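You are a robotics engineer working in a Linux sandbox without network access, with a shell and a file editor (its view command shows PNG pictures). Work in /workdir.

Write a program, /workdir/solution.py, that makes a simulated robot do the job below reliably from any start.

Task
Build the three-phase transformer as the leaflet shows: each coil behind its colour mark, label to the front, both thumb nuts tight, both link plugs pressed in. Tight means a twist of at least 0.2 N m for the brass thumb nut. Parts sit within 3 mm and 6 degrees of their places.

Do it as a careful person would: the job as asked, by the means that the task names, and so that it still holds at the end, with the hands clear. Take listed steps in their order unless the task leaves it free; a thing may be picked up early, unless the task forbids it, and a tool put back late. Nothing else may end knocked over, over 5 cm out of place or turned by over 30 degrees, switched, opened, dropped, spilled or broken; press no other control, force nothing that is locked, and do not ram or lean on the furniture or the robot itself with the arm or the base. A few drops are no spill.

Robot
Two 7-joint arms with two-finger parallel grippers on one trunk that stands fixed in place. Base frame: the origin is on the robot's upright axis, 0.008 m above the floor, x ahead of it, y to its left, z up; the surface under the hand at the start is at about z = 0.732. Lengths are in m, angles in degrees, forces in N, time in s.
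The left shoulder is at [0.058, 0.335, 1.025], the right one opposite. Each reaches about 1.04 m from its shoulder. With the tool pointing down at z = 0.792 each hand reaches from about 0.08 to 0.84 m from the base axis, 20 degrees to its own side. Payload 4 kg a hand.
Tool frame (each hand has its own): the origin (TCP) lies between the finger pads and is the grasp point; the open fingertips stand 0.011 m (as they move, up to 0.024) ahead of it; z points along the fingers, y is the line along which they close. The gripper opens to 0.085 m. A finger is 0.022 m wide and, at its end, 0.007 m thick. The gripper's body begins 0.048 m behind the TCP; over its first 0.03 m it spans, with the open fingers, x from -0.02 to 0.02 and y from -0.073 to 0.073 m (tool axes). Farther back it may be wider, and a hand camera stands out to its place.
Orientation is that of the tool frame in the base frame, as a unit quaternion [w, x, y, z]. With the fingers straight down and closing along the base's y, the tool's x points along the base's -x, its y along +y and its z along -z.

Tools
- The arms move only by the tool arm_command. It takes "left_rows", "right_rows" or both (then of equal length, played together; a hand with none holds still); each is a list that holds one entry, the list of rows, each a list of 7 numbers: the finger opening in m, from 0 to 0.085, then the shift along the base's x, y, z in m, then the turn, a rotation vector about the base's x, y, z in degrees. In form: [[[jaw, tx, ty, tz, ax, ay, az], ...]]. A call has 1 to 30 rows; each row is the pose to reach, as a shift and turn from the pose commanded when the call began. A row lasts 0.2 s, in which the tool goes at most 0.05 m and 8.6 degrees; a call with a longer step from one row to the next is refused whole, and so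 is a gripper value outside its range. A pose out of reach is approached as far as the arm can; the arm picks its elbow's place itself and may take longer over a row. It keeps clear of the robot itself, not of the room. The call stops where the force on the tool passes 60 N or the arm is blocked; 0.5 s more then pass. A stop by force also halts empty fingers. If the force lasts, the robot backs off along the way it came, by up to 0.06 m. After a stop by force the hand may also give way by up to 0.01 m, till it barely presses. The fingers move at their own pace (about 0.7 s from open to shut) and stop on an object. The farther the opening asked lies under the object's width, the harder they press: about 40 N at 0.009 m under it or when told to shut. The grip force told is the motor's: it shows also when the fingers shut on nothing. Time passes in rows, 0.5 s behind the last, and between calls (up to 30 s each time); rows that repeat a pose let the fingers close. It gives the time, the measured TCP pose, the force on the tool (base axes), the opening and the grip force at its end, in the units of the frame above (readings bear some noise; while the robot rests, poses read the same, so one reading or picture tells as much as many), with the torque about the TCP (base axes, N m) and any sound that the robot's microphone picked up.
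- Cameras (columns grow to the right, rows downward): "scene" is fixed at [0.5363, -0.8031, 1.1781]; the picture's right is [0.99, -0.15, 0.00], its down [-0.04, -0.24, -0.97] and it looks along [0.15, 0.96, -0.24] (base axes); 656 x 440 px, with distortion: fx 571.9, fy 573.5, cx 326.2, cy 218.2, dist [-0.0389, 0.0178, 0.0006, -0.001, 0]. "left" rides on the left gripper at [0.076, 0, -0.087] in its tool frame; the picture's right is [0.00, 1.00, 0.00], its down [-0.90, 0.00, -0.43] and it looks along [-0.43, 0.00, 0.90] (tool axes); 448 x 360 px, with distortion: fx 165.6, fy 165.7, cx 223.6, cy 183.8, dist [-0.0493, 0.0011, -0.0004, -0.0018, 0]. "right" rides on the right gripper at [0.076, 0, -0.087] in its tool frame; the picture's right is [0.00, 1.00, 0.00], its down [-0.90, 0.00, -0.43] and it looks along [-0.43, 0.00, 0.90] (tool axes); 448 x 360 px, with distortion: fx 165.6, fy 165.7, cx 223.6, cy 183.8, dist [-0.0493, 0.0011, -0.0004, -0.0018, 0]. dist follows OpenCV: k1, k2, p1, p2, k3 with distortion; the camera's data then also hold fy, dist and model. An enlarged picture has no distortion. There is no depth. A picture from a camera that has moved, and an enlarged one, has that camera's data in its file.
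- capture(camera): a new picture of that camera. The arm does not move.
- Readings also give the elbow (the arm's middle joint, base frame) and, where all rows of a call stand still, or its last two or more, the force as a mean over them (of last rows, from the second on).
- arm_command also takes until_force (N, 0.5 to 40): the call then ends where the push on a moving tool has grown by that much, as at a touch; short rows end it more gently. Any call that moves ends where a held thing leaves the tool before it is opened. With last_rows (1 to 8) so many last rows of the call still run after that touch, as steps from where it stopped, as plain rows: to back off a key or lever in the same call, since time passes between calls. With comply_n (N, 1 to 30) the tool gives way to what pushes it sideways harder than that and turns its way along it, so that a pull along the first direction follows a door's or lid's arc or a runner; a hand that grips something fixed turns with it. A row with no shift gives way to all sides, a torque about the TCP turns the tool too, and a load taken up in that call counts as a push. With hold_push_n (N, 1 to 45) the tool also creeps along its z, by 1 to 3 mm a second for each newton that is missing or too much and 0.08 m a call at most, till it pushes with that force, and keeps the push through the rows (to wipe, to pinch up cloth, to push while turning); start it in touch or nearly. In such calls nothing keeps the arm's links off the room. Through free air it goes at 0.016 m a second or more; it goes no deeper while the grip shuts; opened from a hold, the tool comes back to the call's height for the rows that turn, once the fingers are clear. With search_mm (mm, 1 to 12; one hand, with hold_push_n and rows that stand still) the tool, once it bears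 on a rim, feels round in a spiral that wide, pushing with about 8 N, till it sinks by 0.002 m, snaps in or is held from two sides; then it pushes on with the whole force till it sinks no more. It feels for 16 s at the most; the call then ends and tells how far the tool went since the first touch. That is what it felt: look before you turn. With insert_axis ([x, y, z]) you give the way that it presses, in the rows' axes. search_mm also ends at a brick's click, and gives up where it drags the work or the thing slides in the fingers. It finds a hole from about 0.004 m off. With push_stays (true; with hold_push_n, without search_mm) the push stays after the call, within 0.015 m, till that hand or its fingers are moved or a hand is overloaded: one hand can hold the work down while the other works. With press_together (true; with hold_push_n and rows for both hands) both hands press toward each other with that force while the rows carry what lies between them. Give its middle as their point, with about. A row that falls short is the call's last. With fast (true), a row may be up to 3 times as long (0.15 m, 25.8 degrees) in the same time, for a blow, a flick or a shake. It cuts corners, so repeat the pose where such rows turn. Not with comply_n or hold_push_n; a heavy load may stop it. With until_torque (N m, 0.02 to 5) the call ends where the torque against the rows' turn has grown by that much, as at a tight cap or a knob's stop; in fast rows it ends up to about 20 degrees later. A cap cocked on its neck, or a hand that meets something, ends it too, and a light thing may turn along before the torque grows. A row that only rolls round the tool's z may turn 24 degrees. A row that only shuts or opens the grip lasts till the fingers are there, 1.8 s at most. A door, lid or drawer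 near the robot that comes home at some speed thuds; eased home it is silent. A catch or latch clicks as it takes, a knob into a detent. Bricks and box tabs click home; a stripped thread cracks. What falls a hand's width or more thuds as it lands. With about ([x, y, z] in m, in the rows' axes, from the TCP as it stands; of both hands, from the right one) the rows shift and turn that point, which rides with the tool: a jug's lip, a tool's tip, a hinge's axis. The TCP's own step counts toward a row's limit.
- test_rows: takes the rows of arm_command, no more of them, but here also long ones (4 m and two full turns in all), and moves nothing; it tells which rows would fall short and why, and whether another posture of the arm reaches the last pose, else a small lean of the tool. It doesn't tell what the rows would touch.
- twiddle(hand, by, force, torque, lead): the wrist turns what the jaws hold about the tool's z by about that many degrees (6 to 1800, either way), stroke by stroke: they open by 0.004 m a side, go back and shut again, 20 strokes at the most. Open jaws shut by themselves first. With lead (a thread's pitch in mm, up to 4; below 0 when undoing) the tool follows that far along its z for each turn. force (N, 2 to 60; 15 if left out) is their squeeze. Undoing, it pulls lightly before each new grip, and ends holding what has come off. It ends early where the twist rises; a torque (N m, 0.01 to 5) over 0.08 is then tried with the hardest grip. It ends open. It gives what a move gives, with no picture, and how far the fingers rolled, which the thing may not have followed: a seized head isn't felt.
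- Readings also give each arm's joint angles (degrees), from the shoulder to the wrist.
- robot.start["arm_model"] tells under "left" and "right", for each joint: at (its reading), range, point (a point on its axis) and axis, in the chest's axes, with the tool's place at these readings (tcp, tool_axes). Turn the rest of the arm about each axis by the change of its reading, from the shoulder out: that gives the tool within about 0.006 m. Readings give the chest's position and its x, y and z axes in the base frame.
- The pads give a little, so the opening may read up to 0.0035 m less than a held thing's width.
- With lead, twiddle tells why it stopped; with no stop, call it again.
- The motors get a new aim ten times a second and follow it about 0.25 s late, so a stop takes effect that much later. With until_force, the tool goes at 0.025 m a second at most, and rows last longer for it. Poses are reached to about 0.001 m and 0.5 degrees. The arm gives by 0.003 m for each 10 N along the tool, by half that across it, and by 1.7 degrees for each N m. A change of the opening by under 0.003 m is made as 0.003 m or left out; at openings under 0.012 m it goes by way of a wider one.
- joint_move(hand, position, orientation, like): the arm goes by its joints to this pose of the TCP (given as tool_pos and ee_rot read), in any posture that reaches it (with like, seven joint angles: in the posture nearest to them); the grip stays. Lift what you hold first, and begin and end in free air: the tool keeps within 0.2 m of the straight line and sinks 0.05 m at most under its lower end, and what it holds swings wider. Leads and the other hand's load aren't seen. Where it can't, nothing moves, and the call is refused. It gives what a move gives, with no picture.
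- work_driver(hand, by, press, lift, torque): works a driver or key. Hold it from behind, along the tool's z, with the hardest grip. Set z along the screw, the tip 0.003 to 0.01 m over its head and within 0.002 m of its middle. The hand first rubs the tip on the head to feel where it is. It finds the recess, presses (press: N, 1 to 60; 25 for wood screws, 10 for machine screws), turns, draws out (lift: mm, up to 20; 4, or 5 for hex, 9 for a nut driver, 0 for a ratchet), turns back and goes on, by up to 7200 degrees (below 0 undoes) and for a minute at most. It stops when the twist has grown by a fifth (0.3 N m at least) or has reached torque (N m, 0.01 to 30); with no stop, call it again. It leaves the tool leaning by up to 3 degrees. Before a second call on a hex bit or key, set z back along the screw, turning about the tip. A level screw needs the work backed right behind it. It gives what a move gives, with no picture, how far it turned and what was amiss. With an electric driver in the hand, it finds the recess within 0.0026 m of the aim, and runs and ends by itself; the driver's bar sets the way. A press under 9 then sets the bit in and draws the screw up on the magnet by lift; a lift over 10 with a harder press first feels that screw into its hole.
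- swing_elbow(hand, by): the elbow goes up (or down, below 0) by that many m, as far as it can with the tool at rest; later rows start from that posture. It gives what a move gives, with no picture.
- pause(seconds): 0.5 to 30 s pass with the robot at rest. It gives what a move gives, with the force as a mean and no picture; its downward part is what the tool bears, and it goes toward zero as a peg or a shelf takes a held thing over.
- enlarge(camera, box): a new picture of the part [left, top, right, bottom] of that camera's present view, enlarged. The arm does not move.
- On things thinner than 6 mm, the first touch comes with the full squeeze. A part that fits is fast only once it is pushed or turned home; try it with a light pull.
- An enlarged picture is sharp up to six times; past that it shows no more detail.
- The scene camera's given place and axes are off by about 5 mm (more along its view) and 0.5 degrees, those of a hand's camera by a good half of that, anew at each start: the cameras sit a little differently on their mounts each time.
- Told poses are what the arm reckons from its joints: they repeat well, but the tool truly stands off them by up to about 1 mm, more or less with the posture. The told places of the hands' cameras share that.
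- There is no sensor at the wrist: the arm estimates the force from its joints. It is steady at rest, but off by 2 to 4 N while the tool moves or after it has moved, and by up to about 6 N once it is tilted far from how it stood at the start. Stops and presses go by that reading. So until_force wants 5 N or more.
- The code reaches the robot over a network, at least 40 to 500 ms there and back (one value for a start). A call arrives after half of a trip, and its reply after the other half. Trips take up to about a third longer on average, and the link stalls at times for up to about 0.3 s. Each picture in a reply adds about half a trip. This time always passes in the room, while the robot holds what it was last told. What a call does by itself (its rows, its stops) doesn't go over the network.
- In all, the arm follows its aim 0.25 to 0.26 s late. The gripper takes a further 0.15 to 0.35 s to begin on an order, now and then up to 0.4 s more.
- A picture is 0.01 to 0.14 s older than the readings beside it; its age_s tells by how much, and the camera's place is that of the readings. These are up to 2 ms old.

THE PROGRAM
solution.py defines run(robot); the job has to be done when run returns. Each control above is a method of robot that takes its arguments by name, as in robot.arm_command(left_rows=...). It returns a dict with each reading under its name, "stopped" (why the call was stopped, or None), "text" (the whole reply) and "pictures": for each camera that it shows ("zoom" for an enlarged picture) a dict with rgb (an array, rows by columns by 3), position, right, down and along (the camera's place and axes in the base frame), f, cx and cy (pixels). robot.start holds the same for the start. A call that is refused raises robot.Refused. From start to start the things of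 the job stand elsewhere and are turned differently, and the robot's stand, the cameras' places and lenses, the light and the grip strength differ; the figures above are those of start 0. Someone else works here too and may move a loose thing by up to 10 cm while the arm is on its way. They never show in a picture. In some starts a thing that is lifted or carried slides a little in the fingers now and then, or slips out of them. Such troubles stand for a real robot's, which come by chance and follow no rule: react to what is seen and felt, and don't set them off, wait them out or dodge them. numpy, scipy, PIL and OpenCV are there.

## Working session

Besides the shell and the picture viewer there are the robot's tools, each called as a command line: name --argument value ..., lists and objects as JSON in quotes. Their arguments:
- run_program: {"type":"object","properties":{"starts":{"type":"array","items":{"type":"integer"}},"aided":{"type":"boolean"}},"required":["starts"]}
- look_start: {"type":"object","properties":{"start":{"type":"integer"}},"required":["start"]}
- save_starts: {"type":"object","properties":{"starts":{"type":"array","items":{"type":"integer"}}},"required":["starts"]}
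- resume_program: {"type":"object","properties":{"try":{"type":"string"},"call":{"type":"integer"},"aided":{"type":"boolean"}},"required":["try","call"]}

Start 0 reads:
time: 0.0
left_tool_pos: [0.3339, 0.5167, 1.0807]
left_ee_rot: [0.001, 0.0, 1.0, 0.0]
left_contact_force: [0.0, 0.0, 0.0]
left_moment: [0.0, 0.0, 0.0]
left_grip_width: 0.0853
left_grip_force: 0.0
left_joint angles: [-20.6, 2.6, 14.8, 97.5, -0.7, 79.9, -144.6]
left_elbow: [0.0767, 0.3421, 1.445]
right_tool_pos: [0.3738, 0.0426, 1.014]
right_ee_rot: [0.0, 0.001, 1.0, 0.0]
right_contact_force: [0.0, 0.0, 0.0]
right_moment: [0.0, 0.0, 0.0]
right_grip_width: 0.0853
right_grip_force: 0.1
right_joint angles: [49.8, 25.8, 0.1, 79.0, -0.1, 75.2, 130.3]
right_elbow: [0.1819, -0.1939, 1.4039]
chest position: [0.0001, 0.0002, 1.0249]
chest axes: [[1.0, 0.0, 0.0], [0.0, 1.0, 0.0], [0.0, 0.0, 1.0]]
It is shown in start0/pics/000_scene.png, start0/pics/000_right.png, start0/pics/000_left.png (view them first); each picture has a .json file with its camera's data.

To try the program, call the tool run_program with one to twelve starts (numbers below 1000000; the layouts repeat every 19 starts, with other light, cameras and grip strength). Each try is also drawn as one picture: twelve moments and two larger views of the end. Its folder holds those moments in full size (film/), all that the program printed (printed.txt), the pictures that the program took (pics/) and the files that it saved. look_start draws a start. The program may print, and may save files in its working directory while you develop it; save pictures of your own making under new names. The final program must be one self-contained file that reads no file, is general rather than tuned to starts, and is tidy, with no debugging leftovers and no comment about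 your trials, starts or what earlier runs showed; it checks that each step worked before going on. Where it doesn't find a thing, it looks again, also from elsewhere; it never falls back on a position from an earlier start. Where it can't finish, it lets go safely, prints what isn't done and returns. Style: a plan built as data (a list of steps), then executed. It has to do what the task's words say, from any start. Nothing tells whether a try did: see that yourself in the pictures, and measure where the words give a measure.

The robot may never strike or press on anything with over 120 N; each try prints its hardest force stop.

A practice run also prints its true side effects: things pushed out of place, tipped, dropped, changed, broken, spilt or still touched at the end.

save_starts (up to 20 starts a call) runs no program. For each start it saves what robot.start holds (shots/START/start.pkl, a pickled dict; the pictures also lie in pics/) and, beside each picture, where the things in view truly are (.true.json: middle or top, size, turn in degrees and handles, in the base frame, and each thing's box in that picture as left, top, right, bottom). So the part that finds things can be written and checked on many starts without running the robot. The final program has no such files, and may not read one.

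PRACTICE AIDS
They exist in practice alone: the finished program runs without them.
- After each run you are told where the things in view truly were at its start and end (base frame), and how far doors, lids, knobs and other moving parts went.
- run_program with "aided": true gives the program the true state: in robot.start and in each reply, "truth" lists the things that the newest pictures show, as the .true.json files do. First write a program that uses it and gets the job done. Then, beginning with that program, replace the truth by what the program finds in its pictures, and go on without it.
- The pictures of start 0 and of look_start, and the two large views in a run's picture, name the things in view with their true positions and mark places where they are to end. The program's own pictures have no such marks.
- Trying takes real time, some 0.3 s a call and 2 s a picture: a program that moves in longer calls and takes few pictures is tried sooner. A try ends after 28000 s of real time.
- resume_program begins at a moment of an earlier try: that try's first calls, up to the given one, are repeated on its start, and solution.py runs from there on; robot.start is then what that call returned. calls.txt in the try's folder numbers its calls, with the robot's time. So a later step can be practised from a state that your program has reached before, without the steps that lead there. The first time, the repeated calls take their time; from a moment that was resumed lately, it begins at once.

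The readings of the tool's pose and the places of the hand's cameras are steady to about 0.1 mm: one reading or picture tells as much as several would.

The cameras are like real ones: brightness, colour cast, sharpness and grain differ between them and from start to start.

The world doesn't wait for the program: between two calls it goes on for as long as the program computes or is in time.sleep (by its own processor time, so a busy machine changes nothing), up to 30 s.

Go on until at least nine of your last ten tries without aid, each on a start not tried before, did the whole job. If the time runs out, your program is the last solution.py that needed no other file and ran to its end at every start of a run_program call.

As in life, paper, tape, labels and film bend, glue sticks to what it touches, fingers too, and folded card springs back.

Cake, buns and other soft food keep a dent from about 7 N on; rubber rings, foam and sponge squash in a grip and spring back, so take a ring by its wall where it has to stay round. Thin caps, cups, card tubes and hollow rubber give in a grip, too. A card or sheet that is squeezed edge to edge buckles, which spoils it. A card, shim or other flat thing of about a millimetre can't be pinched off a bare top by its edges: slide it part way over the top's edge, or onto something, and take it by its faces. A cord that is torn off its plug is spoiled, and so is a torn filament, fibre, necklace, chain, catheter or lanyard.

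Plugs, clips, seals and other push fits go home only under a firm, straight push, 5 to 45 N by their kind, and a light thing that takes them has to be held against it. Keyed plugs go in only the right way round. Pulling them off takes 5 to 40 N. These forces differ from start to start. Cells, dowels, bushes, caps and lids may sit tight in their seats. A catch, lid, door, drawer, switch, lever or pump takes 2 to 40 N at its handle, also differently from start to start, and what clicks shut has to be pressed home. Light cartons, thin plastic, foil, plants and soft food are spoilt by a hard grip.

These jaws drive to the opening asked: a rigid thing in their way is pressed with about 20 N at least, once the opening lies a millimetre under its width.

```bash
cd /workdir; ls -laR . | head -50; cat start0/pics/*.json; nproc; free -g; python3 -V
```

```text
.:
total 16
drwxr-xr-x  4 agent agent 4096 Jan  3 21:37 .
drwxr-xr-x 22 root  root  4096 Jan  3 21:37 ..
drwxr-xr-x  2 agent agent 4096 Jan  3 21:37 pics
drwxr-xr-x  3 agent agent 4096 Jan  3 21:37 start0

./pics:
total 8
drwxr-xr-x 2 agent agent 4096 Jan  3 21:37 .
drwxr-xr-x 4 agent agent 4096 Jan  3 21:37 ..

./start0:
total 12
drwxr-xr-x 3 agent agent 4096 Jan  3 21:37 .
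drwxr-xr-x 4 agent agent 4096 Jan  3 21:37 ..
drwxr-xr-x 2 agent agent 4096 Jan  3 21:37 pics

./start0/pics:
total 920
drwxr-xr-x 2 agent agent   4096 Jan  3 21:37 .
drwxr-xr-x 3 agent agent   4096 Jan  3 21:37 ..
-rw-r--r-- 1 agent agent    274 Jan  1  1970 000_left.json
-rw-r--r-- 1 agent agent 204185 Jan  1  1970 000_left.png
-rw-r--r-- 1 agent agent    274 Jan  1  1970 000_right.json
-rw-r--r-- 1 agent agent 217589 Jan  1  1970 000_right.png
-rw-r--r-- 1 agent agent    277 Jan  1  1970 000_scene.json
-rw-r--r-- 1 agent agent 494434 Jan  1  1970 000_scene.png
{"position": [0.2574, 0.5167, 1.1673], "right": [-0.0008, 1.0, 0.001], "down": [0.9027, 0.0002, 0.4303], "along": [0.4303, 0.0012, -0.9027], "f": 165.6, "cx": 223.6, "cy": 183.8, "fy": 165.7, "dist": [-0.0493, 0.0011, -0.0004, -0.0018, 0], "model": "radial", "age_s": 0.037}{"position": [0.2961, 0.0437, 1.0997], "right": [0.0007, 1.0, 0.0011], "down": [0.9033, -0.001, 0.4289], "along": [0.4289, 0.0006, -0.9033], "f": 165.6, "cx": 223.6, "cy": 183.8, "fy": 165.7, "dist": [-0.0493, 0.0011, -0.0004, -0.0018, 0], "model": "radial", "age_s": 0.049}{"position": [0.5363, -0.8031, 1.1781], "right": [0.9887, -0.1502, 0.0], "down": [-0.0362, -0.2383, -0.9705], "along": [0.1458, 0.9595, -0.2411], "f": 571.9, "cx": 326.2, "cy": 218.2, "fy": 573.5, "dist": [-0.0389, 0.0178, 0.0006, -0.001, 0], "model": "radial", "age_s": 0.037}2
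               total        used        free      shared  buff/cache   available
Mem:               3           0           3           0           0           3
Swap:              0           0           0
Python 3.13.15
```

View /workdir/start0/pics/000_scene.png

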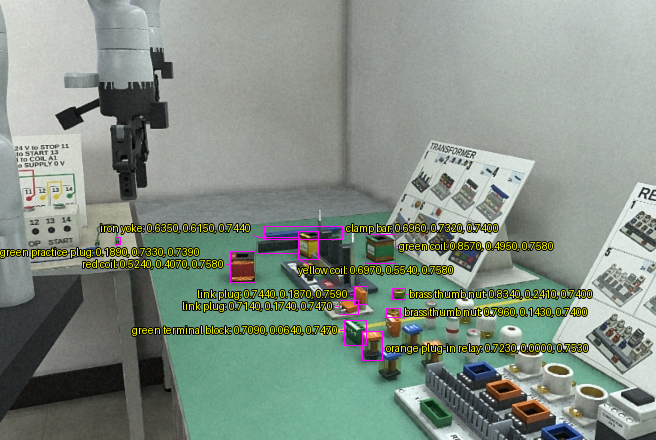

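View /workdir/start0/pics/000_right.png

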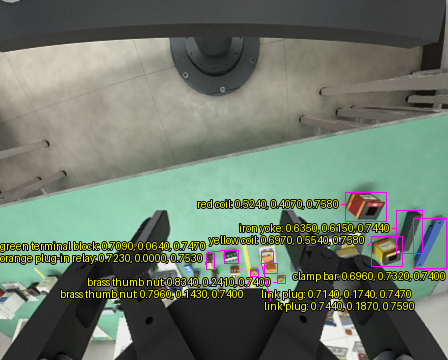

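View /workdir/start0/pics/000_left.png

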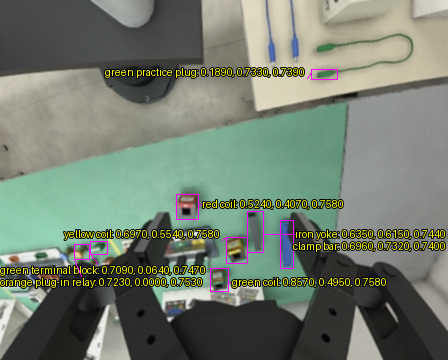

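save_starts --starts '[0,1,2,3,4,5,6,7,8,9,10,11,12,13,14,15,16,17,18]'

```text
shots/0: start.pkl, pics/000_scene.true.json, pics/000_right.true.json, pics/000_left.true.json
shots/1: start.pkl, pics/000_scene.true.json, pics/000_right.true.json, pics/000_left.true.json
shots/2: start.pkl, pics/000_scene.true.json, pics/000_right.true.json, pics/000_left.true.json
shots/3: start.pkl, pics/000_scene.true.json, pics/000_right.true.json, pics/000_left.true.json
shots/4: start.pkl, pics/000_scene.true.json, pics/000_right.true.json, pics/000_left.true.json
shots/5: start.pkl, pics/000_scene.true.json, pics/000_right.true.json, pics/000_left.true.json
shots/6: start.pkl, pics/000_scene.true.json, pics/000_right.true.json, pics/000_left.true.json
shots/7: start.pkl, pics/000_scene.true.json, pics/000_right.true.json, pics/000_left.true.json
shots/8: start.pkl, pics/000_scene.true.json, pics/000_right.true.json, pics/000_left.true.json
shots/9: start.pkl, pics/000_scene.true.json, pics/000_right.true.json, pics/000_left.true.json
shots/10: start.pkl, pics/000_scene.true.json, pics/000_right.true.json, pics/000_left.true.json
shots/11: start.pkl, pics/000_scene.true.json, pics/000_right.true.json, pics/000_left.true.json
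shots/12: start.pkl, pics/000_scene.true.json, pics/000_right.true.json, pics/000_left.true.json
shots/13: start.pkl, pics/000_scene.true.json, pics/000_right.true.json, pics/000_left.true.json
shots/14: start.pkl, pics/000_scene.true.json, pics/000_right.true.json, pics/000_left.true.json
shots/15: start.pkl, pics/000_scene.true.json, pics/000_right.true.json, pics/000_left.true.json
shots/16: start.pkl, pics/000_scene.true.json, pics/000_right.true.json, pics/000_left.true.json
shots/17: start.pkl, pics/000_scene.true.json, pics/000_right.true.json, pics/000_left.true.json
shots/18: start.pkl, pics/000_scene.true.json, pics/000_right.true.json, pics/000_left.true.json
```

look_start --start 1

```text
time: 0.0
left_tool_pos: [0.416, 0.5, 1.1117]
left_ee_rot: [0.0, -0.001, 1.0, 0.0]
left_contact_force: [0.0, 0.0, 0.0]
left_moment: [0.0, 0.0, 0.0]
left_grip_width: 0.0852
left_grip_force: 0.1
left_joint angles: [2.3, 11.8, 35.9, 82.9, -6.9, 87.5, -146.7]
left_elbow: [0.1501, 0.3329, 1.436]
right_tool_pos: [0.51, -0.484, 1.0032]
right_ee_rot: [0.0, 0.0, 1.0, 0.0]
right_contact_force: [0.0, 0.0, 0.0]
right_moment: [0.0, 0.0, 0.0]
right_grip_width: 0.0852
right_grip_force: 0.0
right_joint angles: [10.4, 29.2, 47.3, 84.1, -21.7, 76.2, -141.5]
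right_elbow: [0.2669, -0.3, 1.3898]
chest position: [-0.0001, 0.0002, 1.0248]
chest axes: [[1.0, 0.0005, 0.0], [-0.0005, 1.0, 0.0], [0.0, 0.0, 1.0]]
pictures: runs/002_start1/pics/000_scene.png, runs/002_start1/pics/000_right.png, runs/002_start1/pics/000_left.png
```

```bash
cd /workdir; ls shots/0 shots/0/pics; cat shots/0/pics/000_scene.true.json; echo; python3 -c "
import pickle
d=pickle.load(open('shots/0/start.pkl','rb'))
for k,v in d.items():
    if k!='pictures': print(k,':',v)
for k,v in d['pictures'].items(): print(k,{a:(b if a!='rgb' else b.shape) for a,b in v.items()})
"; pip list 2>/dev/null
```

```text
shots/0:
pics
start.pkl

shots/0/pics:
000_left.json
000_left.png
000_left.true.json
000_right.json
000_right.png
000_right.true.json
000_scene.json
000_scene.png
000_scene.true.json
{"time_s": 0.0, "things": [{"name": "yellow coil", "centre": [0.697, 0.554, 0.758], "size": [0.052, 0.052, 0.052], "yaw": -66.0, "tilt": 0, "foot_top_z": [0.732, 0.784], "box": [298, 231, 318, 259]}, {"name": "green coil", "centre": [0.857, 0.495, 0.758], "size": [0.052, 0.052, 0.052], "yaw": -74.0, "tilt": 0, "foot_top_z": [0.732, 0.784], "box": [365, 234, 395, 263]}, {"name": "red coil", "centre": [0.524, 0.407, 0.758], "size": [0.052, 0.052, 0.052], "yaw": -92.0, "tilt": 0, "foot_top_z": [0.732, 0.784], "box": [230, 251, 255, 282]}, {"name": "iron yoke", "centre": [0.635, 0.615, 0.744], "size": [0.148, 0.024, 0.024], "yaw": 14.0, "tilt": 0, "foot_top_z": [0.732, 0.756], "box": [257, 237, 299, 253]}, {"name": "clamp bar", "centre": [0.696, 0.732, 0.74], "size": [0.22, 0.033, 0.015], "yaw": -168.0, "tilt": 0, "foot_top_z": [0.732, 0.747], "box": [264, 226, 342, 239]}, {"name": "brass thumb nut", "centre": [0.834, 0.241, 0.74], "size": [0.026, 0.026, 0.016], "yaw": -91.0, "tilt":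 0, "foot_top_z": [0.732, 0.748], "box": [392, 288, 405, 299]}, {"name": "link plug", "centre": [0.714, 0.174, 0.747], "size": [0.031, 0.013, 0.035], "yaw": 113.0, "tilt": 90, "foot_top_z": [0.74, 0.753], "box": [339, 300, 358, 314]}, {"name": "brass thumb nut", "centre": [0.796, 0.143, 0.74], "size": [0.026, 0.026, 0.016], "yaw": -116.0, "tilt": 0, "foot_top_z": [0.732, 0.748], "box": [386, 308, 400, 317]}, {"name": "link plug", "centre": [0.744, 0.187, 0.759], "size": [0.031, 0.013, 0.035], "yaw": -78.0, "tilt": 0, "foot_top_z": [0.741, 0.776], "box": [354, 286, 367, 304]}, {"name": "green terminal block", "centre": [0.709, 0.064, 0.747], "size": [0.041, 0.018, 0.03], "yaw": -72.0, "tilt": 0, "foot_top_z": [0.732, 0.762], "box": [344, 320, 366, 345]}, {"name": "green practice plug", "centre": [0.189, 0.733, 0.739], "size": [0.012, 0.012, 0.047], "yaw": 12.0, "tilt": 90, "foot_top_z": [0.732, 0.745], "box": [115, 237, 120, 244]}, {"name": "orange plug-in relay", "centre": [0.723, 0.0, 0.753], "size": [0.021, 0.027, 0.041], "yaw": -84.0, "tilt": 0, "foot_top_z": [0.732, 0.773], "box": [362, 331, 382, 360]}]}
stopped : None
text : time: 0.0
left_tool_pos: [0.3339, 0.5167, 1.0807]
left_ee_rot: [0.001, 0.0, 1.0, 0.0]
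left_contact_force: [0.0, 0.0, 0.0]
left_moment: [0.0, 0.0, 0.0]
left_grip_width: 0.0853
left_grip_force: 0.0
left_joint angles: [-20.6, 2.6, 14.8, 97.5, -0.7, 79.9, -144.6]
left_elbow: [0.0767, 0.3421, 1.445]
right_tool_pos: [0.3738, 0.0426, 1.014]
right_ee_rot: [0.0, 0.001, 1.0, 0.0]
right_contact_force: [0.0, 0.0, 0.0]
right_moment: [0.0, 0.0, 0.0]
right_grip_width: 0.0853
right_grip_force: 0.1
right_joint angles: [49.8, 25.8, 0.1, 79.0, -0.1, 75.2, 130.3]
right_elbow: [0.1819, -0.1939, 1.4039]
chest position: [0.0001, 0.0002, 1.0249]
chest axes: [[1.0, 0.0, 0.0], [0.0, 1.0, 0.0], [0.0, 0.0, 1.0]]
time : 0.0
left_tool_pos : [0.3339, 0.5167, 1.0807]
left_ee_rot : [0.001, 0.0, 1.0, 0.0]
left_contact_force : [0.0, 0.0, 0.0]
left_moment : [0.0, 0.0, 0.0]
left_grip_width : 0.0853
left_grip_force : 0.0
left_joint angles : [-20.6, 2.6, 14.8, 97.5, -0.7, 79.9, -144.6]
left_elbow : [0.0767, 0.3421, 1.445]
right_tool_pos : [0.3738, 0.0426, 1.014]
right_ee_rot : [0.0, 0.001, 1.0, 0.0]
right_contact_force : [0.0, 0.0, 0.0]
right_moment : [0.0, 0.0, 0.0]
right_grip_width : 0.0853
right_grip_force : 0.1
right_joint angles : [49.8, 25.8, 0.1, 79.0, -0.1, 75.2, 130.3]
right_elbow : [0.1819, -0.1939, 1.4039]
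chest position : [0.0001, 0.0002, 1.0249]
chest axes : [[1.0, 0.0, 0.0], [0.0, 1.0, 0.0], [0.0, 0.0, 1.0]]
arm_model : {'left': {'at': [-20.57, 2.56, 14.77, 97.52, -0.69, 79.92, -144.57], 'range': [[-175.0, 175.0], [-126.0, 126.0], [-175.0, 175.0], [2.0, 145.0], [-175.0, 175.0], [-117.0, 117.0], [-175.0, 175.0]], 'point': [[0.06, 0.33, -0.1284], [0.0581, 0.335, 0.0], [0.0647, 0.3443, 0.2102], [0.0772, 0.3424, 0.4203], [0.2481, 0.4562, 0.384], [0.3332, 0.5166, 0.3656], [0.3335, 0.5165, 0.1981]], 'axis': [[0.0, 0.0, -1.0], [-0.3514, 0.9362, 0.0], [0.0419, 0.0157, 0.999], [-0.5782, 0.8158, 0.0114], [0.8023, 0.5711, -0.1737], [-0.5799, 0.8147, -0.0005], [0.0015, 0.0004, -1.0]], 'slides': [False, False, False, False, False, False, False], 'tcp': [0.3337, 0.5166, 0.0561], 'tool_axes': [[-1.0, -0.0003, -0.0015], [-0.0003, 1.0, 0.0004], [0.0015, 0.0004, -1.0]]}, 'right': {'at': [49.75, 25.8, 0.06, 78.98, -0.06, 75.22, 130.27], 'range': [[-175.0, 175.0], [-126.0, 126.0], [-175.0, 175.0], [2.0, 145.0], [-175.0, 175.0], [-117.0, 117.0], [-175.0, 175.0]], 'point': [[0.06, -0.33, -0.1284], [0.0641, -0.3335, 0.0], [0.1281, -0.2677, 0.1894], [0.1824, -0.1937, 0.3788], [0.3079, -0.0359, 0.3257], [0.3741, 0.0423, 0.2987], [0.3739, 0.0425, 0.1312]], 'axis': [[0.0, 0.0, 1.0], [-0.7632, 0.6461, 0.0], [-0.2812, -0.3321, -0.9004], [-0.7626, 0.6469, -0.0005], [-0.6256, -0.7373, 0.255], [-0.7624, 0.6471, 0.0005], [0.0003, -0.0004, 1.0]], 'slides': [False, False, False, False, False, False, False], 'tcp': [0.3738, 0.0425, -0.0108], 'tool_axes': [[-1.0, 0.001, 0.0003], [0.001, 1.0, 0.0004], [-0.0003, 0.0004, -1.0]]}}
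scene {'position': array([ 0.5363, -0.8031,  1.1781]), 'right': array([ 0.9887, -0.1502,  0.    ]), 'down': array([-0.0362, -0.2383, -0.9705]), 'along': array([ 0.1458,  0.9595, -0.2411]), 'f': 571.9, 'cx': 326.2, 'cy': 218.2, 'fy': 573.5, 'dist': array([-0.0389,  0.0178,  0.0006, -0.001 ,  0.    ]), 'model': 'radial', 'age_s': 0.037, 'rgb': (440, 656, 3)}
right {'position': array([0.2961, 0.0437, 1.0997]), 'right': array([7.0e-04, 1.0e+00, 1.1e-03]), 'down': array([ 0.9033, -0.001 ,  0.4289]), 'along': array([ 4.289e-01,  6.000e-04, -9.033e-01]), 'f': 165.6, 'cx': 223.6, 'cy': 183.8, 'fy': 165.7, 'dist': array([-0.0493,  0.0011, -0.0004, -0.0018,  0.    ]), 'model': 'radial', 'age_s': 0.049, 'rgb': (360, 448, 3)}
left {'position': array([0.2574, 0.5167, 1.1673]), 'right': array([-8.e-04,  1.e+00,  1.e-03]), 'down': array([9.027e-01, 2.000e-04, 4.303e-01]), 'along': array([ 0.4303,  0.0012, -0.9027]), 'f': 165.6, 'cx': 223.6, 'cy': 183.8, 'fy': 165.7, 'dist': array([-0.0493,  0.0011, -0.0004, -0.0018,  0.    ]), 'model': 'radial', 'age_s': 0.037, 'rgb': (360, 448, 3)}
```

View /workdir/runs/002_start1/pics/000_scene.png

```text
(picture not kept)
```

```bash
cd /workdir; mkdir -p tmp; cat > sheet.py <<'E'
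import pickle,numpy as np,json
from PIL import Image,ImageDraw
ims=[]
for s in range(19):
    d=pickle.load(open(f'shots/{s}/start.pkl','rb'))
    im=Image.fromarray(d['pictures']['scene']['rgb']); ImageDraw.Draw(im).text((5,5),str(s),fill=(255,0,0)); ims.append(im)
    p=d['pictures']['scene']
    print(s,'cam',p['position'],p['along'],p['f'],im.size,'L',d['left_tool_pos'],'R',d['right_tool_pos'], d['pictures']['left']['f'],d['pictures']['left']['rgb'].shape, d['chest position'])
    seen={}
    for c in ['scene','left','right']:
        for t in json.load(open(f'shots/{s}/pics/000_{c}.true.json'))['things']:
            seen[(t['name'],tuple(t['centre']))]=t
    print('   ','; '.join(f"{k[0]} {list(k[1])} y{t['yaw']:.0f} t{t['tilt']}" for k,t in sorted(seen.items()) if any(w in k[0] for w in ['red coil','green coil','yellow coil','yoke','clamp bar','thumb','link','core','trans'])))
for k in range(0,19,6):
    W=Image.new('RGB',(656*3,440*2))
    for i,im in enumerate(ims[k:k+6]): W.paste(im,(656*(i%3),440*(i//3)))
    W.save(f'tmp/sheet{k//6}.png')
E
python3 sheet.py
```

```text
0 cam [ 0.5363 -0.8031  1.1781] [ 0.1458  0.9595 -0.2411] 571.9 (656, 440) L [0.3339, 0.5167, 1.0807] R [0.3738, 0.0426, 1.014] 165.6 (360, 448, 3) [0.0001, 0.0002, 1.0249]
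    brass thumb nut [0.796, 0.143, 0.74] y-116 t0; brass thumb nut [0.834, 0.241, 0.74] y-91 t0; clamp bar [0.696, 0.732, 0.74] y-168 t0; green coil [0.857, 0.495, 0.758] y-74 t0; iron yoke [0.635, 0.615, 0.744] y14 t0; link plug [0.714, 0.174, 0.747] y113 t90; link plug [0.744, 0.187, 0.759] y-78 t0; red coil [0.524, 0.407, 0.758] y-92 t0; yellow coil [0.697, 0.554, 0.758] y-66 t0
1 cam [-0.3214  0.7548  1.1843] [ 0.8306 -0.4844 -0.2746] 507.5 (656, 440) L [0.416, 0.5, 1.1117] R [0.51, -0.484, 1.0032] 165.6 (360, 448, 3) [-0.0001, 0.0002, 1.0248]
    brass thumb nut [0.618, 0.068, 0.758] y151 t0; brass thumb nut [0.715, 0.044, 0.758] y-89 t0; clamp bar [0.708, 0.245, 0.757] y-95 t0; green coil [0.657, 0.499, 0.776] y-124 t0; iron yoke [0.577, 0.649, 0.762] y105 t0; link plug [0.513, 0.058, 0.776] y-87 t0; link plug [0.563, 0.061, 0.776] y-87 t0; red coil [0.456, 0.418, 0.776] y-103 t0; yellow coil [0.565, 0.49, 0.776] y-94 t0
2 cam [ 0.0791 -0.768   1.298 ] [ 0.5624  0.756  -0.3348] 571.9 (656, 440) L [0.4599, 0.4269, 1.0398] R [0.5089, -0.4867, 1.0965] 165.6 (360, 448, 3) [0.0001, 0.0, 1.0249]
    brass thumb nut [0.633, 0.072, 0.744] y-95 t0; brass thumb nut [0.73, 0.045, 0.744] y-76 t0; clamp bar [0.73, 0.236, 0.743] y-110 t0; green coil [0.733, 0.428, 0.762] y-131 t0; iron yoke [0.658, 0.592, 0.748] y-33 t0; link plug [0.535, 0.077, 0.762] y-90 t0; link plug [0.585, 0.077, 0.762] y-90 t0; red coil [0.549, 0.483, 0.762] y-109 t0; transformer base [0.586, 0.262, 0.803] y-90 t0; yellow coil [0.639, 0.477, 0.762] y94 t0
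3 cam [ 0.2161 -0.4361  1.1797] [ 0.4243  0.8294 -0.3633] 571.9 (656, 440) L [0.4814, 0.3832, 1.07] R [0.3755, -0.0142, 1.0251] 165.6 (360, 448, 3) [0.0001, 0.0001, 1.0249]
    brass thumb nut [0.685, 0.175, 0.748] y-46 t0; brass thumb nut [0.7, 0.037, 0.748] y-115 t0; clamp bar [0.752, 0.317, 0.748] y-90 t0; green coil [0.639, 0.484, 0.766] y3 t0; iron yoke [0.512, 0.597, 0.752] y-158 t0; link plug [0.505, 0.029, 0.767] y-89 t0; link plug [0.555, 0.03, 0.767] y-89 t0; red coil [0.549, 0.434, 0.766] y-65 t0; transformer base [0.552, 0.215, 0.808] y-89 t0; yellow coil [0.68, 0.32, 0.766] y-101 t0
4 cam [-0.1746  0.7697  1.2408] [ 0.6938 -0.5857 -0.419 ] 571.9 (656, 440) L [0.4532, 0.4878, 1.0738] R [0.5064, -0.4931, 1.0057] 165.6 (360, 448, 3) [-0.0001, 0.0001, 1.0248]
    brass thumb nut [0.641, 0.04, 0.74] y-77 t0; brass thumb nut [0.753, 0.115, 0.74] y-179 t0; clamp bar [0.722, 0.287, 0.74] y-90 t0; green coil [0.648, 0.486, 0.758] y-143 t0; iron yoke [0.511, 0.577, 0.744] y-137 t0; link plug [0.532, 0.07, 0.759] y-84 t0; link plug [0.582, 0.075, 0.759] y-84 t0; red coil [0.41, 0.31, 0.758] y-75 t0; transformer base [0.562, 0.259, 0.8] y-84 t0; yellow coil [0.568, 0.449, 0.758] y-78 t0
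5 cam [ 0.1781 -0.5311  1.1639] [ 0.4052  0.8614 -0.3063] 524.1 (656, 440) L [0.4706, 0.4139, 1.0929] R [0.3751, -0.0255, 1.0566] 165.6 (360, 448, 3) [-0.0, -0.0, 1.0246]
    brass thumb nut [0.684, -0.012, 0.754] y-98 t0; brass thumb nut [0.686, 0.057, 0.754] y-96 t0; clamp bar [0.712, 0.201, 0.754] y-92 t0; green coil [0.764, 0.365, 0.772] y-118 t0; iron yoke [0.788, 0.461, 0.758] y-152 t0; link plug [0.529, -0.013, 0.773] y-92 t0; link plug [0.606, -0.008, 0.759] y54 t102; red coil [0.421, 0.316, 0.772] y-52 t0; transformer base [0.587, 0.17, 0.814] y-92 t0; yellow coil [0.648, 0.367, 0.772] y-102 t0
6 cam [ 0.382  -0.6012  1.0748] [ 0.2051  0.9527 -0.2243] 571.9 (656, 440) L [0.4416, 0.4455, 1.076] R [0.3733, -0.0466, 1.0488] 165.6 (360, 448, 3) [-0.0001, 0.0, 1.0247]
    brass thumb nut [0.622, -0.029, 0.748] y-63 t0; brass thumb nut [0.64, 0.067, 0.748] y-79 t0; clamp bar [0.742, 0.209, 0.747] y63 t0; green coil [0.748, 0.409, 0.766] y-119 t0; iron yoke [0.387, 0.371, 0.752] y83 t0; link plug [0.535, 0.027, 0.766] y-88 t0; link plug [0.585, 0.028, 0.766] y-88 t0; red coil [0.468, 0.422, 0.766] y-86 t0; yellow coil [0.608, 0.406, 0.766] y-88 t0
7 cam [ 0.3125 -0.5512  1.2099] [ 0.2183  0.9124 -0.3461] 571.9 (656, 440) L [0.4987, 0.4591, 1.0409] R [0.3749, -0.0355, 1.036] 165.6 (360, 448, 3) [-0.0001, 0.0, 1.0246]
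    brass thumb nut [0.661, 0.105, 0.752] y-104 t0; brass thumb nut [0.742, 0.088, 0.752] y-97 t0; clamp bar [0.707, 0.229, 0.752] y99 t0; green coil [0.721, 0.458, 0.77] y-67 t0; iron yoke [0.746, 0.562, 0.756] y-168 t0; link plug [0.532, 0.072, 0.771] y-85 t0; link plug [0.611, 0.073, 0.755] y1 t89; red coil [0.432, 0.358, 0.77] y-94 t0; transformer base [0.566, 0.261, 0.812] y-85 t0; yellow coil [0.587, 0.477, 0.77] y-91 t0
8 cam [ 0.5326 -0.4476  1.1136] [ 0.0431  0.962  -0.2695] 571.9 (656, 440) L [0.4389, 0.5646, 1.0969] R [0.3742, 0.0369, 1.0506] 165.6 (360, 448, 3) [0.0001, -0.0001, 1.0247]
    brass thumb nut [0.741, 0.199, 0.743] y-116 t0; brass thumb nut [0.815, 0.175, 0.743] y-47 t0; clamp bar [0.719, 0.365, 0.742] y93 t0; green coil [0.744, 0.531, 0.761] y-71 t0; iron yoke [0.443, 0.657, 0.747] y159 t0; link plug [0.584, 0.144, 0.761] y-80 t0; link plug [0.633, 0.153, 0.761] y-80 t0; red coil [0.515, 0.518, 0.761] y-102 t0; transformer base [0.601, 0.335, 0.802] y-80 t0; yellow coil [0.602, 0.557, 0.761] y-79 t0
9 cam [0.1813 0.9124 1.2452] [ 0.4166 -0.7958 -0.4394] 571.9 (656, 440) L [0.4247, 0.4616, 1.0741] R [0.4933, -0.525, 1.0698] 165.6 (360, 448, 3) [-0.0, -0.0001, 1.0247]
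    brass thumb nut [0.64, -0.001, 0.755] y-99 t0; brass thumb nut [0.746, 0.027, 0.755] y-107 t0; clamp bar [0.693, 0.144, 0.754] y-91 t0; green coil [0.722, 0.356, 0.773] y-85 t0; iron yoke [0.699, 0.5, 0.759] y13 t0; link plug [0.523, 0.016, 0.773] y-89 t0; link plug [0.573, 0.017, 0.773] y-89 t0; red coil [0.465, 0.379, 0.773] y40 t0; transformer base [0.57, 0.202, 0.814] y-89 t0; yellow coil [0.594, 0.419, 0.773] y-78 t0
10 cam [ 0.0678 -0.6669  1.0842] [ 0.5472  0.8123 -0.2019] 571.9 (656, 440) L [0.4713, 0.2719, 1.0602] R [0.503, -0.2061, 1.0447] 165.6 (360, 448, 3) [0.0001, -0.0001, 1.0248]
    brass thumb nut [0.714, -0.1, 0.758] y178 t0; brass thumb nut [0.753, -0.148, 0.758] y-76 t0; clamp bar [0.834, 0.011, 0.757] y-120 t0; green coil [0.843, 0.172, 0.776] y-106 t0; iron yoke [0.508, 0.043, 0.762] y113 t0; link plug [0.589, -0.093, 0.776] y-104 t0; link plug [0.672, -0.115, 0.758] y-100 t70; red coil [0.522, 0.184, 0.776] y-102 t0; yellow coil [0.76, 0.231, 0.776] y-94 t0
11 cam [ 0.3374 -0.4293  1.1804] [ 0.1671  0.9313 -0.3236] 571.9 (656, 440) L [0.4778, 0.5625, 1.0166] R [0.3762, 0.0054, 1.0707] 165.6 (360, 448, 3) [0.0001, 0.0002, 1.0248]
    brass thumb nut [0.667, 0.257, 0.741] y-171 t0; brass thumb nut [0.767, 0.223, 0.741] y-48 t0; clamp bar [0.723, 0.367, 0.74] y-93 t0; green coil [0.675, 0.613, 0.759] y135 t0; iron yoke [0.482, 0.761, 0.745] y158 t0; link plug [0.587, 0.218, 0.747] y-78 t90; link plug [0.611, 0.216, 0.759] y-78 t0; red coil [0.374, 0.526, 0.759] y-81 t0; transformer base [0.573, 0.398, 0.8] y-78 t0; yellow coil [0.561, 0.621, 0.759] y-79 t0
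12 cam [ 0.1214 -0.754   1.3008] [ 0.5116  0.7893 -0.3394] 571.9 (656, 440) L [0.4296, 0.442, 1.0626] R [0.5081, -0.4881, 1.0495] 165.6 (360, 448, 3) [-0.0002, -0.0002, 1.0249]
    brass thumb nut [0.701, 0.106, 0.74] y-86 t0; brass thumb nut [0.765, 0.075, 0.74] y153 t0; clamp bar [0.819, 0.225, 0.739] y-63 t0; green coil [0.769, 0.428, 0.758] y-27 t0; iron yoke [0.605, 0.586, 0.744] y-146 t0; link plug [0.6, 0.112, 0.758] y-83 t0; link plug [0.649, 0.118, 0.758] y-83 t0; red coil [0.513, 0.473, 0.758] y-71 t0; transformer base [0.628, 0.302, 0.799] y-83 t0; yellow coil [0.631, 0.465, 0.758] y-72 t0
13 cam [-0.1082  0.7204  1.0863] [ 0.8191 -0.5048 -0.2724] 534.2 (656, 440) L [0.4219, 0.4639, 1.0901] R [0.5101, -0.4817, 1.019] 165.6 (360, 448, 3) [-0.0001, -0.0, 1.0247]
    brass thumb nut [0.678, 0.01, 0.745] y-81 t0; brass thumb nut [0.758, 0.108, 0.745] y-107 t0; clamp bar [0.726, 0.331, 0.745] y-63 t0; green coil [0.726, 0.49, 0.763] y-77 t0; iron yoke [0.389, 0.419, 0.749] y-38 t0; link plug [0.551, 0.06, 0.764] y-85 t0; link plug [0.601, 0.064, 0.764] y-85 t0; red coil [0.508, 0.463, 0.763] y-93 t0; transformer base [0.584, 0.248, 0.805] y-85 t0; yellow coil [0.587, 0.461, 0.763] y-79 t0
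14 cam [0.2303 1.1539 1.3022] [ 0.3801 -0.772  -0.5094] 510.7 (656, 440) L [0.5097, 0.5306, 1.004] R [0.5198, -0.4498, 1.073] 165.6 (360, 448, 3) [-0.0, 0.0, 1.0247]
    brass thumb nut [0.81, 0.302, 0.74] y-132 t0; brass thumb nut [0.825, 0.191, 0.74] y-71 t0; clamp bar [0.833, 0.459, 0.739] y110 t0; green coil [0.744, 0.604, 0.758] y-158 t0; iron yoke [0.67, 0.754, 0.744] y-31 t0; link plug [0.682, 0.176, 0.746] y69 t90; link plug [0.715, 0.199, 0.758] y-80 t0; red coil [0.548, 0.532, 0.758] y12 t0; transformer base [0.685, 0.382, 0.799] y-80 t0; yellow coil [0.671, 0.582, 0.758] y-75 t0
15 cam [0.1719 0.8795 1.1678] [ 0.4504 -0.7985 -0.3995] 523.3 (656, 440) L [0.4477, 0.4385, 1.098] R [0.5069, -0.4919, 1.0799] 165.6 (360, 448, 3) [-0.0001, 0.0, 1.0249]
    brass thumb nut [0.674, 0.04, 0.746] y133 t0; brass thumb nut [0.757, 0.072, 0.746] y-89 t0; clamp bar [0.768, 0.227, 0.745] y85 t0; green coil [0.782, 0.437, 0.764] y-77 t0; iron yoke [0.443, 0.37, 0.75] y65 t0; link plug [0.471, 0.104, 0.744] y26 t90; link plug [0.615, 0.063, 0.764] y-89 t0; red coil [0.546, 0.469, 0.764] y-20 t0; transformer base [0.613, 0.248, 0.805] y-89 t0; yellow coil [0.642, 0.484, 0.764] y-72 t0
16 cam [ 0.3212 -0.7715  1.2273] [ 0.1304  0.9558 -0.2634] 571.9 (656, 440) L [0.4019, 0.5273, 1.0965] R [0.375, 0.0307, 1.058] 165.6 (360, 448, 3) [-0.0001, 0.0001, 1.0247]
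    brass thumb nut [0.652, 0.243, 0.742] y-93 t0; brass thumb nut [0.739, 0.287, 0.742] y-136 t0; clamp bar [0.708, 0.501, 0.742] y73 t0; green coil [0.702, 0.672, 0.76] y-37 t0; iron yoke [0.423, 0.686, 0.746] y-167 t0; link plug [0.546, 0.241, 0.761] y-79 t0; link plug [0.595, 0.25, 0.761] y-79 t0; red coil [0.367, 0.494, 0.76] y-101 t0; transformer base [0.56, 0.432, 0.802] y-79 t0; yellow coil [0.557, 0.652, 0.76] y2 t0
17 cam [ 0.142  -0.8707  1.1915] [ 0.4159  0.8682 -0.2705] 571.9 (656, 440) L [0.4807, 0.2539, 1.0494] R [0.5308, -0.1142, 1.0022] 165.6 (360, 448, 3) [0.0002, 0.0003, 1.0249]
    brass thumb nut [0.723, -0.044, 0.758] y-105 t0; brass thumb nut [0.746, -0.122, 0.758] y-74 t0; clamp bar [0.835, 0.021, 0.757] y-99 t0; green coil [0.86, 0.212, 0.776] y-60 t0; iron yoke [0.731, 0.442, 0.762] y0 t0; link plug [0.602, -0.045, 0.776] y-101 t0; link plug [0.651, -0.055, 0.776] y-101 t0; red coil [0.601, 0.32, 0.776] y-144 t0; yellow coil [0.749, 0.332, 0.776] y164 t0
18 cam [ 0.267  -0.5316  1.238 ] [ 0.2548  0.8801 -0.4006] 571.9 (656, 440) L [0.4723, 0.4122, 1.0212] R [0.3752, -0.0266, 1.1058] 165.6 (360, 448, 3) [-0.0, -0.0, 1.0248]
    brass thumb nut [0.625, 0.012, 0.757] y-82 t0; brass thumb nut [0.697, 0.03, 0.757] y-104 t0; clamp bar [0.754, 0.228, 0.756] y-79 t0; green coil [0.742, 0.39, 0.775] y-74 t0; iron yoke [0.682, 0.266, 0.761] y95 t0; link plug [0.501, 0.028, 0.758] y-87 t98; link plug [0.575, 0.038, 0.775] y-85 t0; red coil [0.407, 0.281, 0.775] y-84 t0; transformer base [0.56, 0.222, 0.816] y-85 t0; yellow coil [0.561, 0.427, 0.775] y-95 t0
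```

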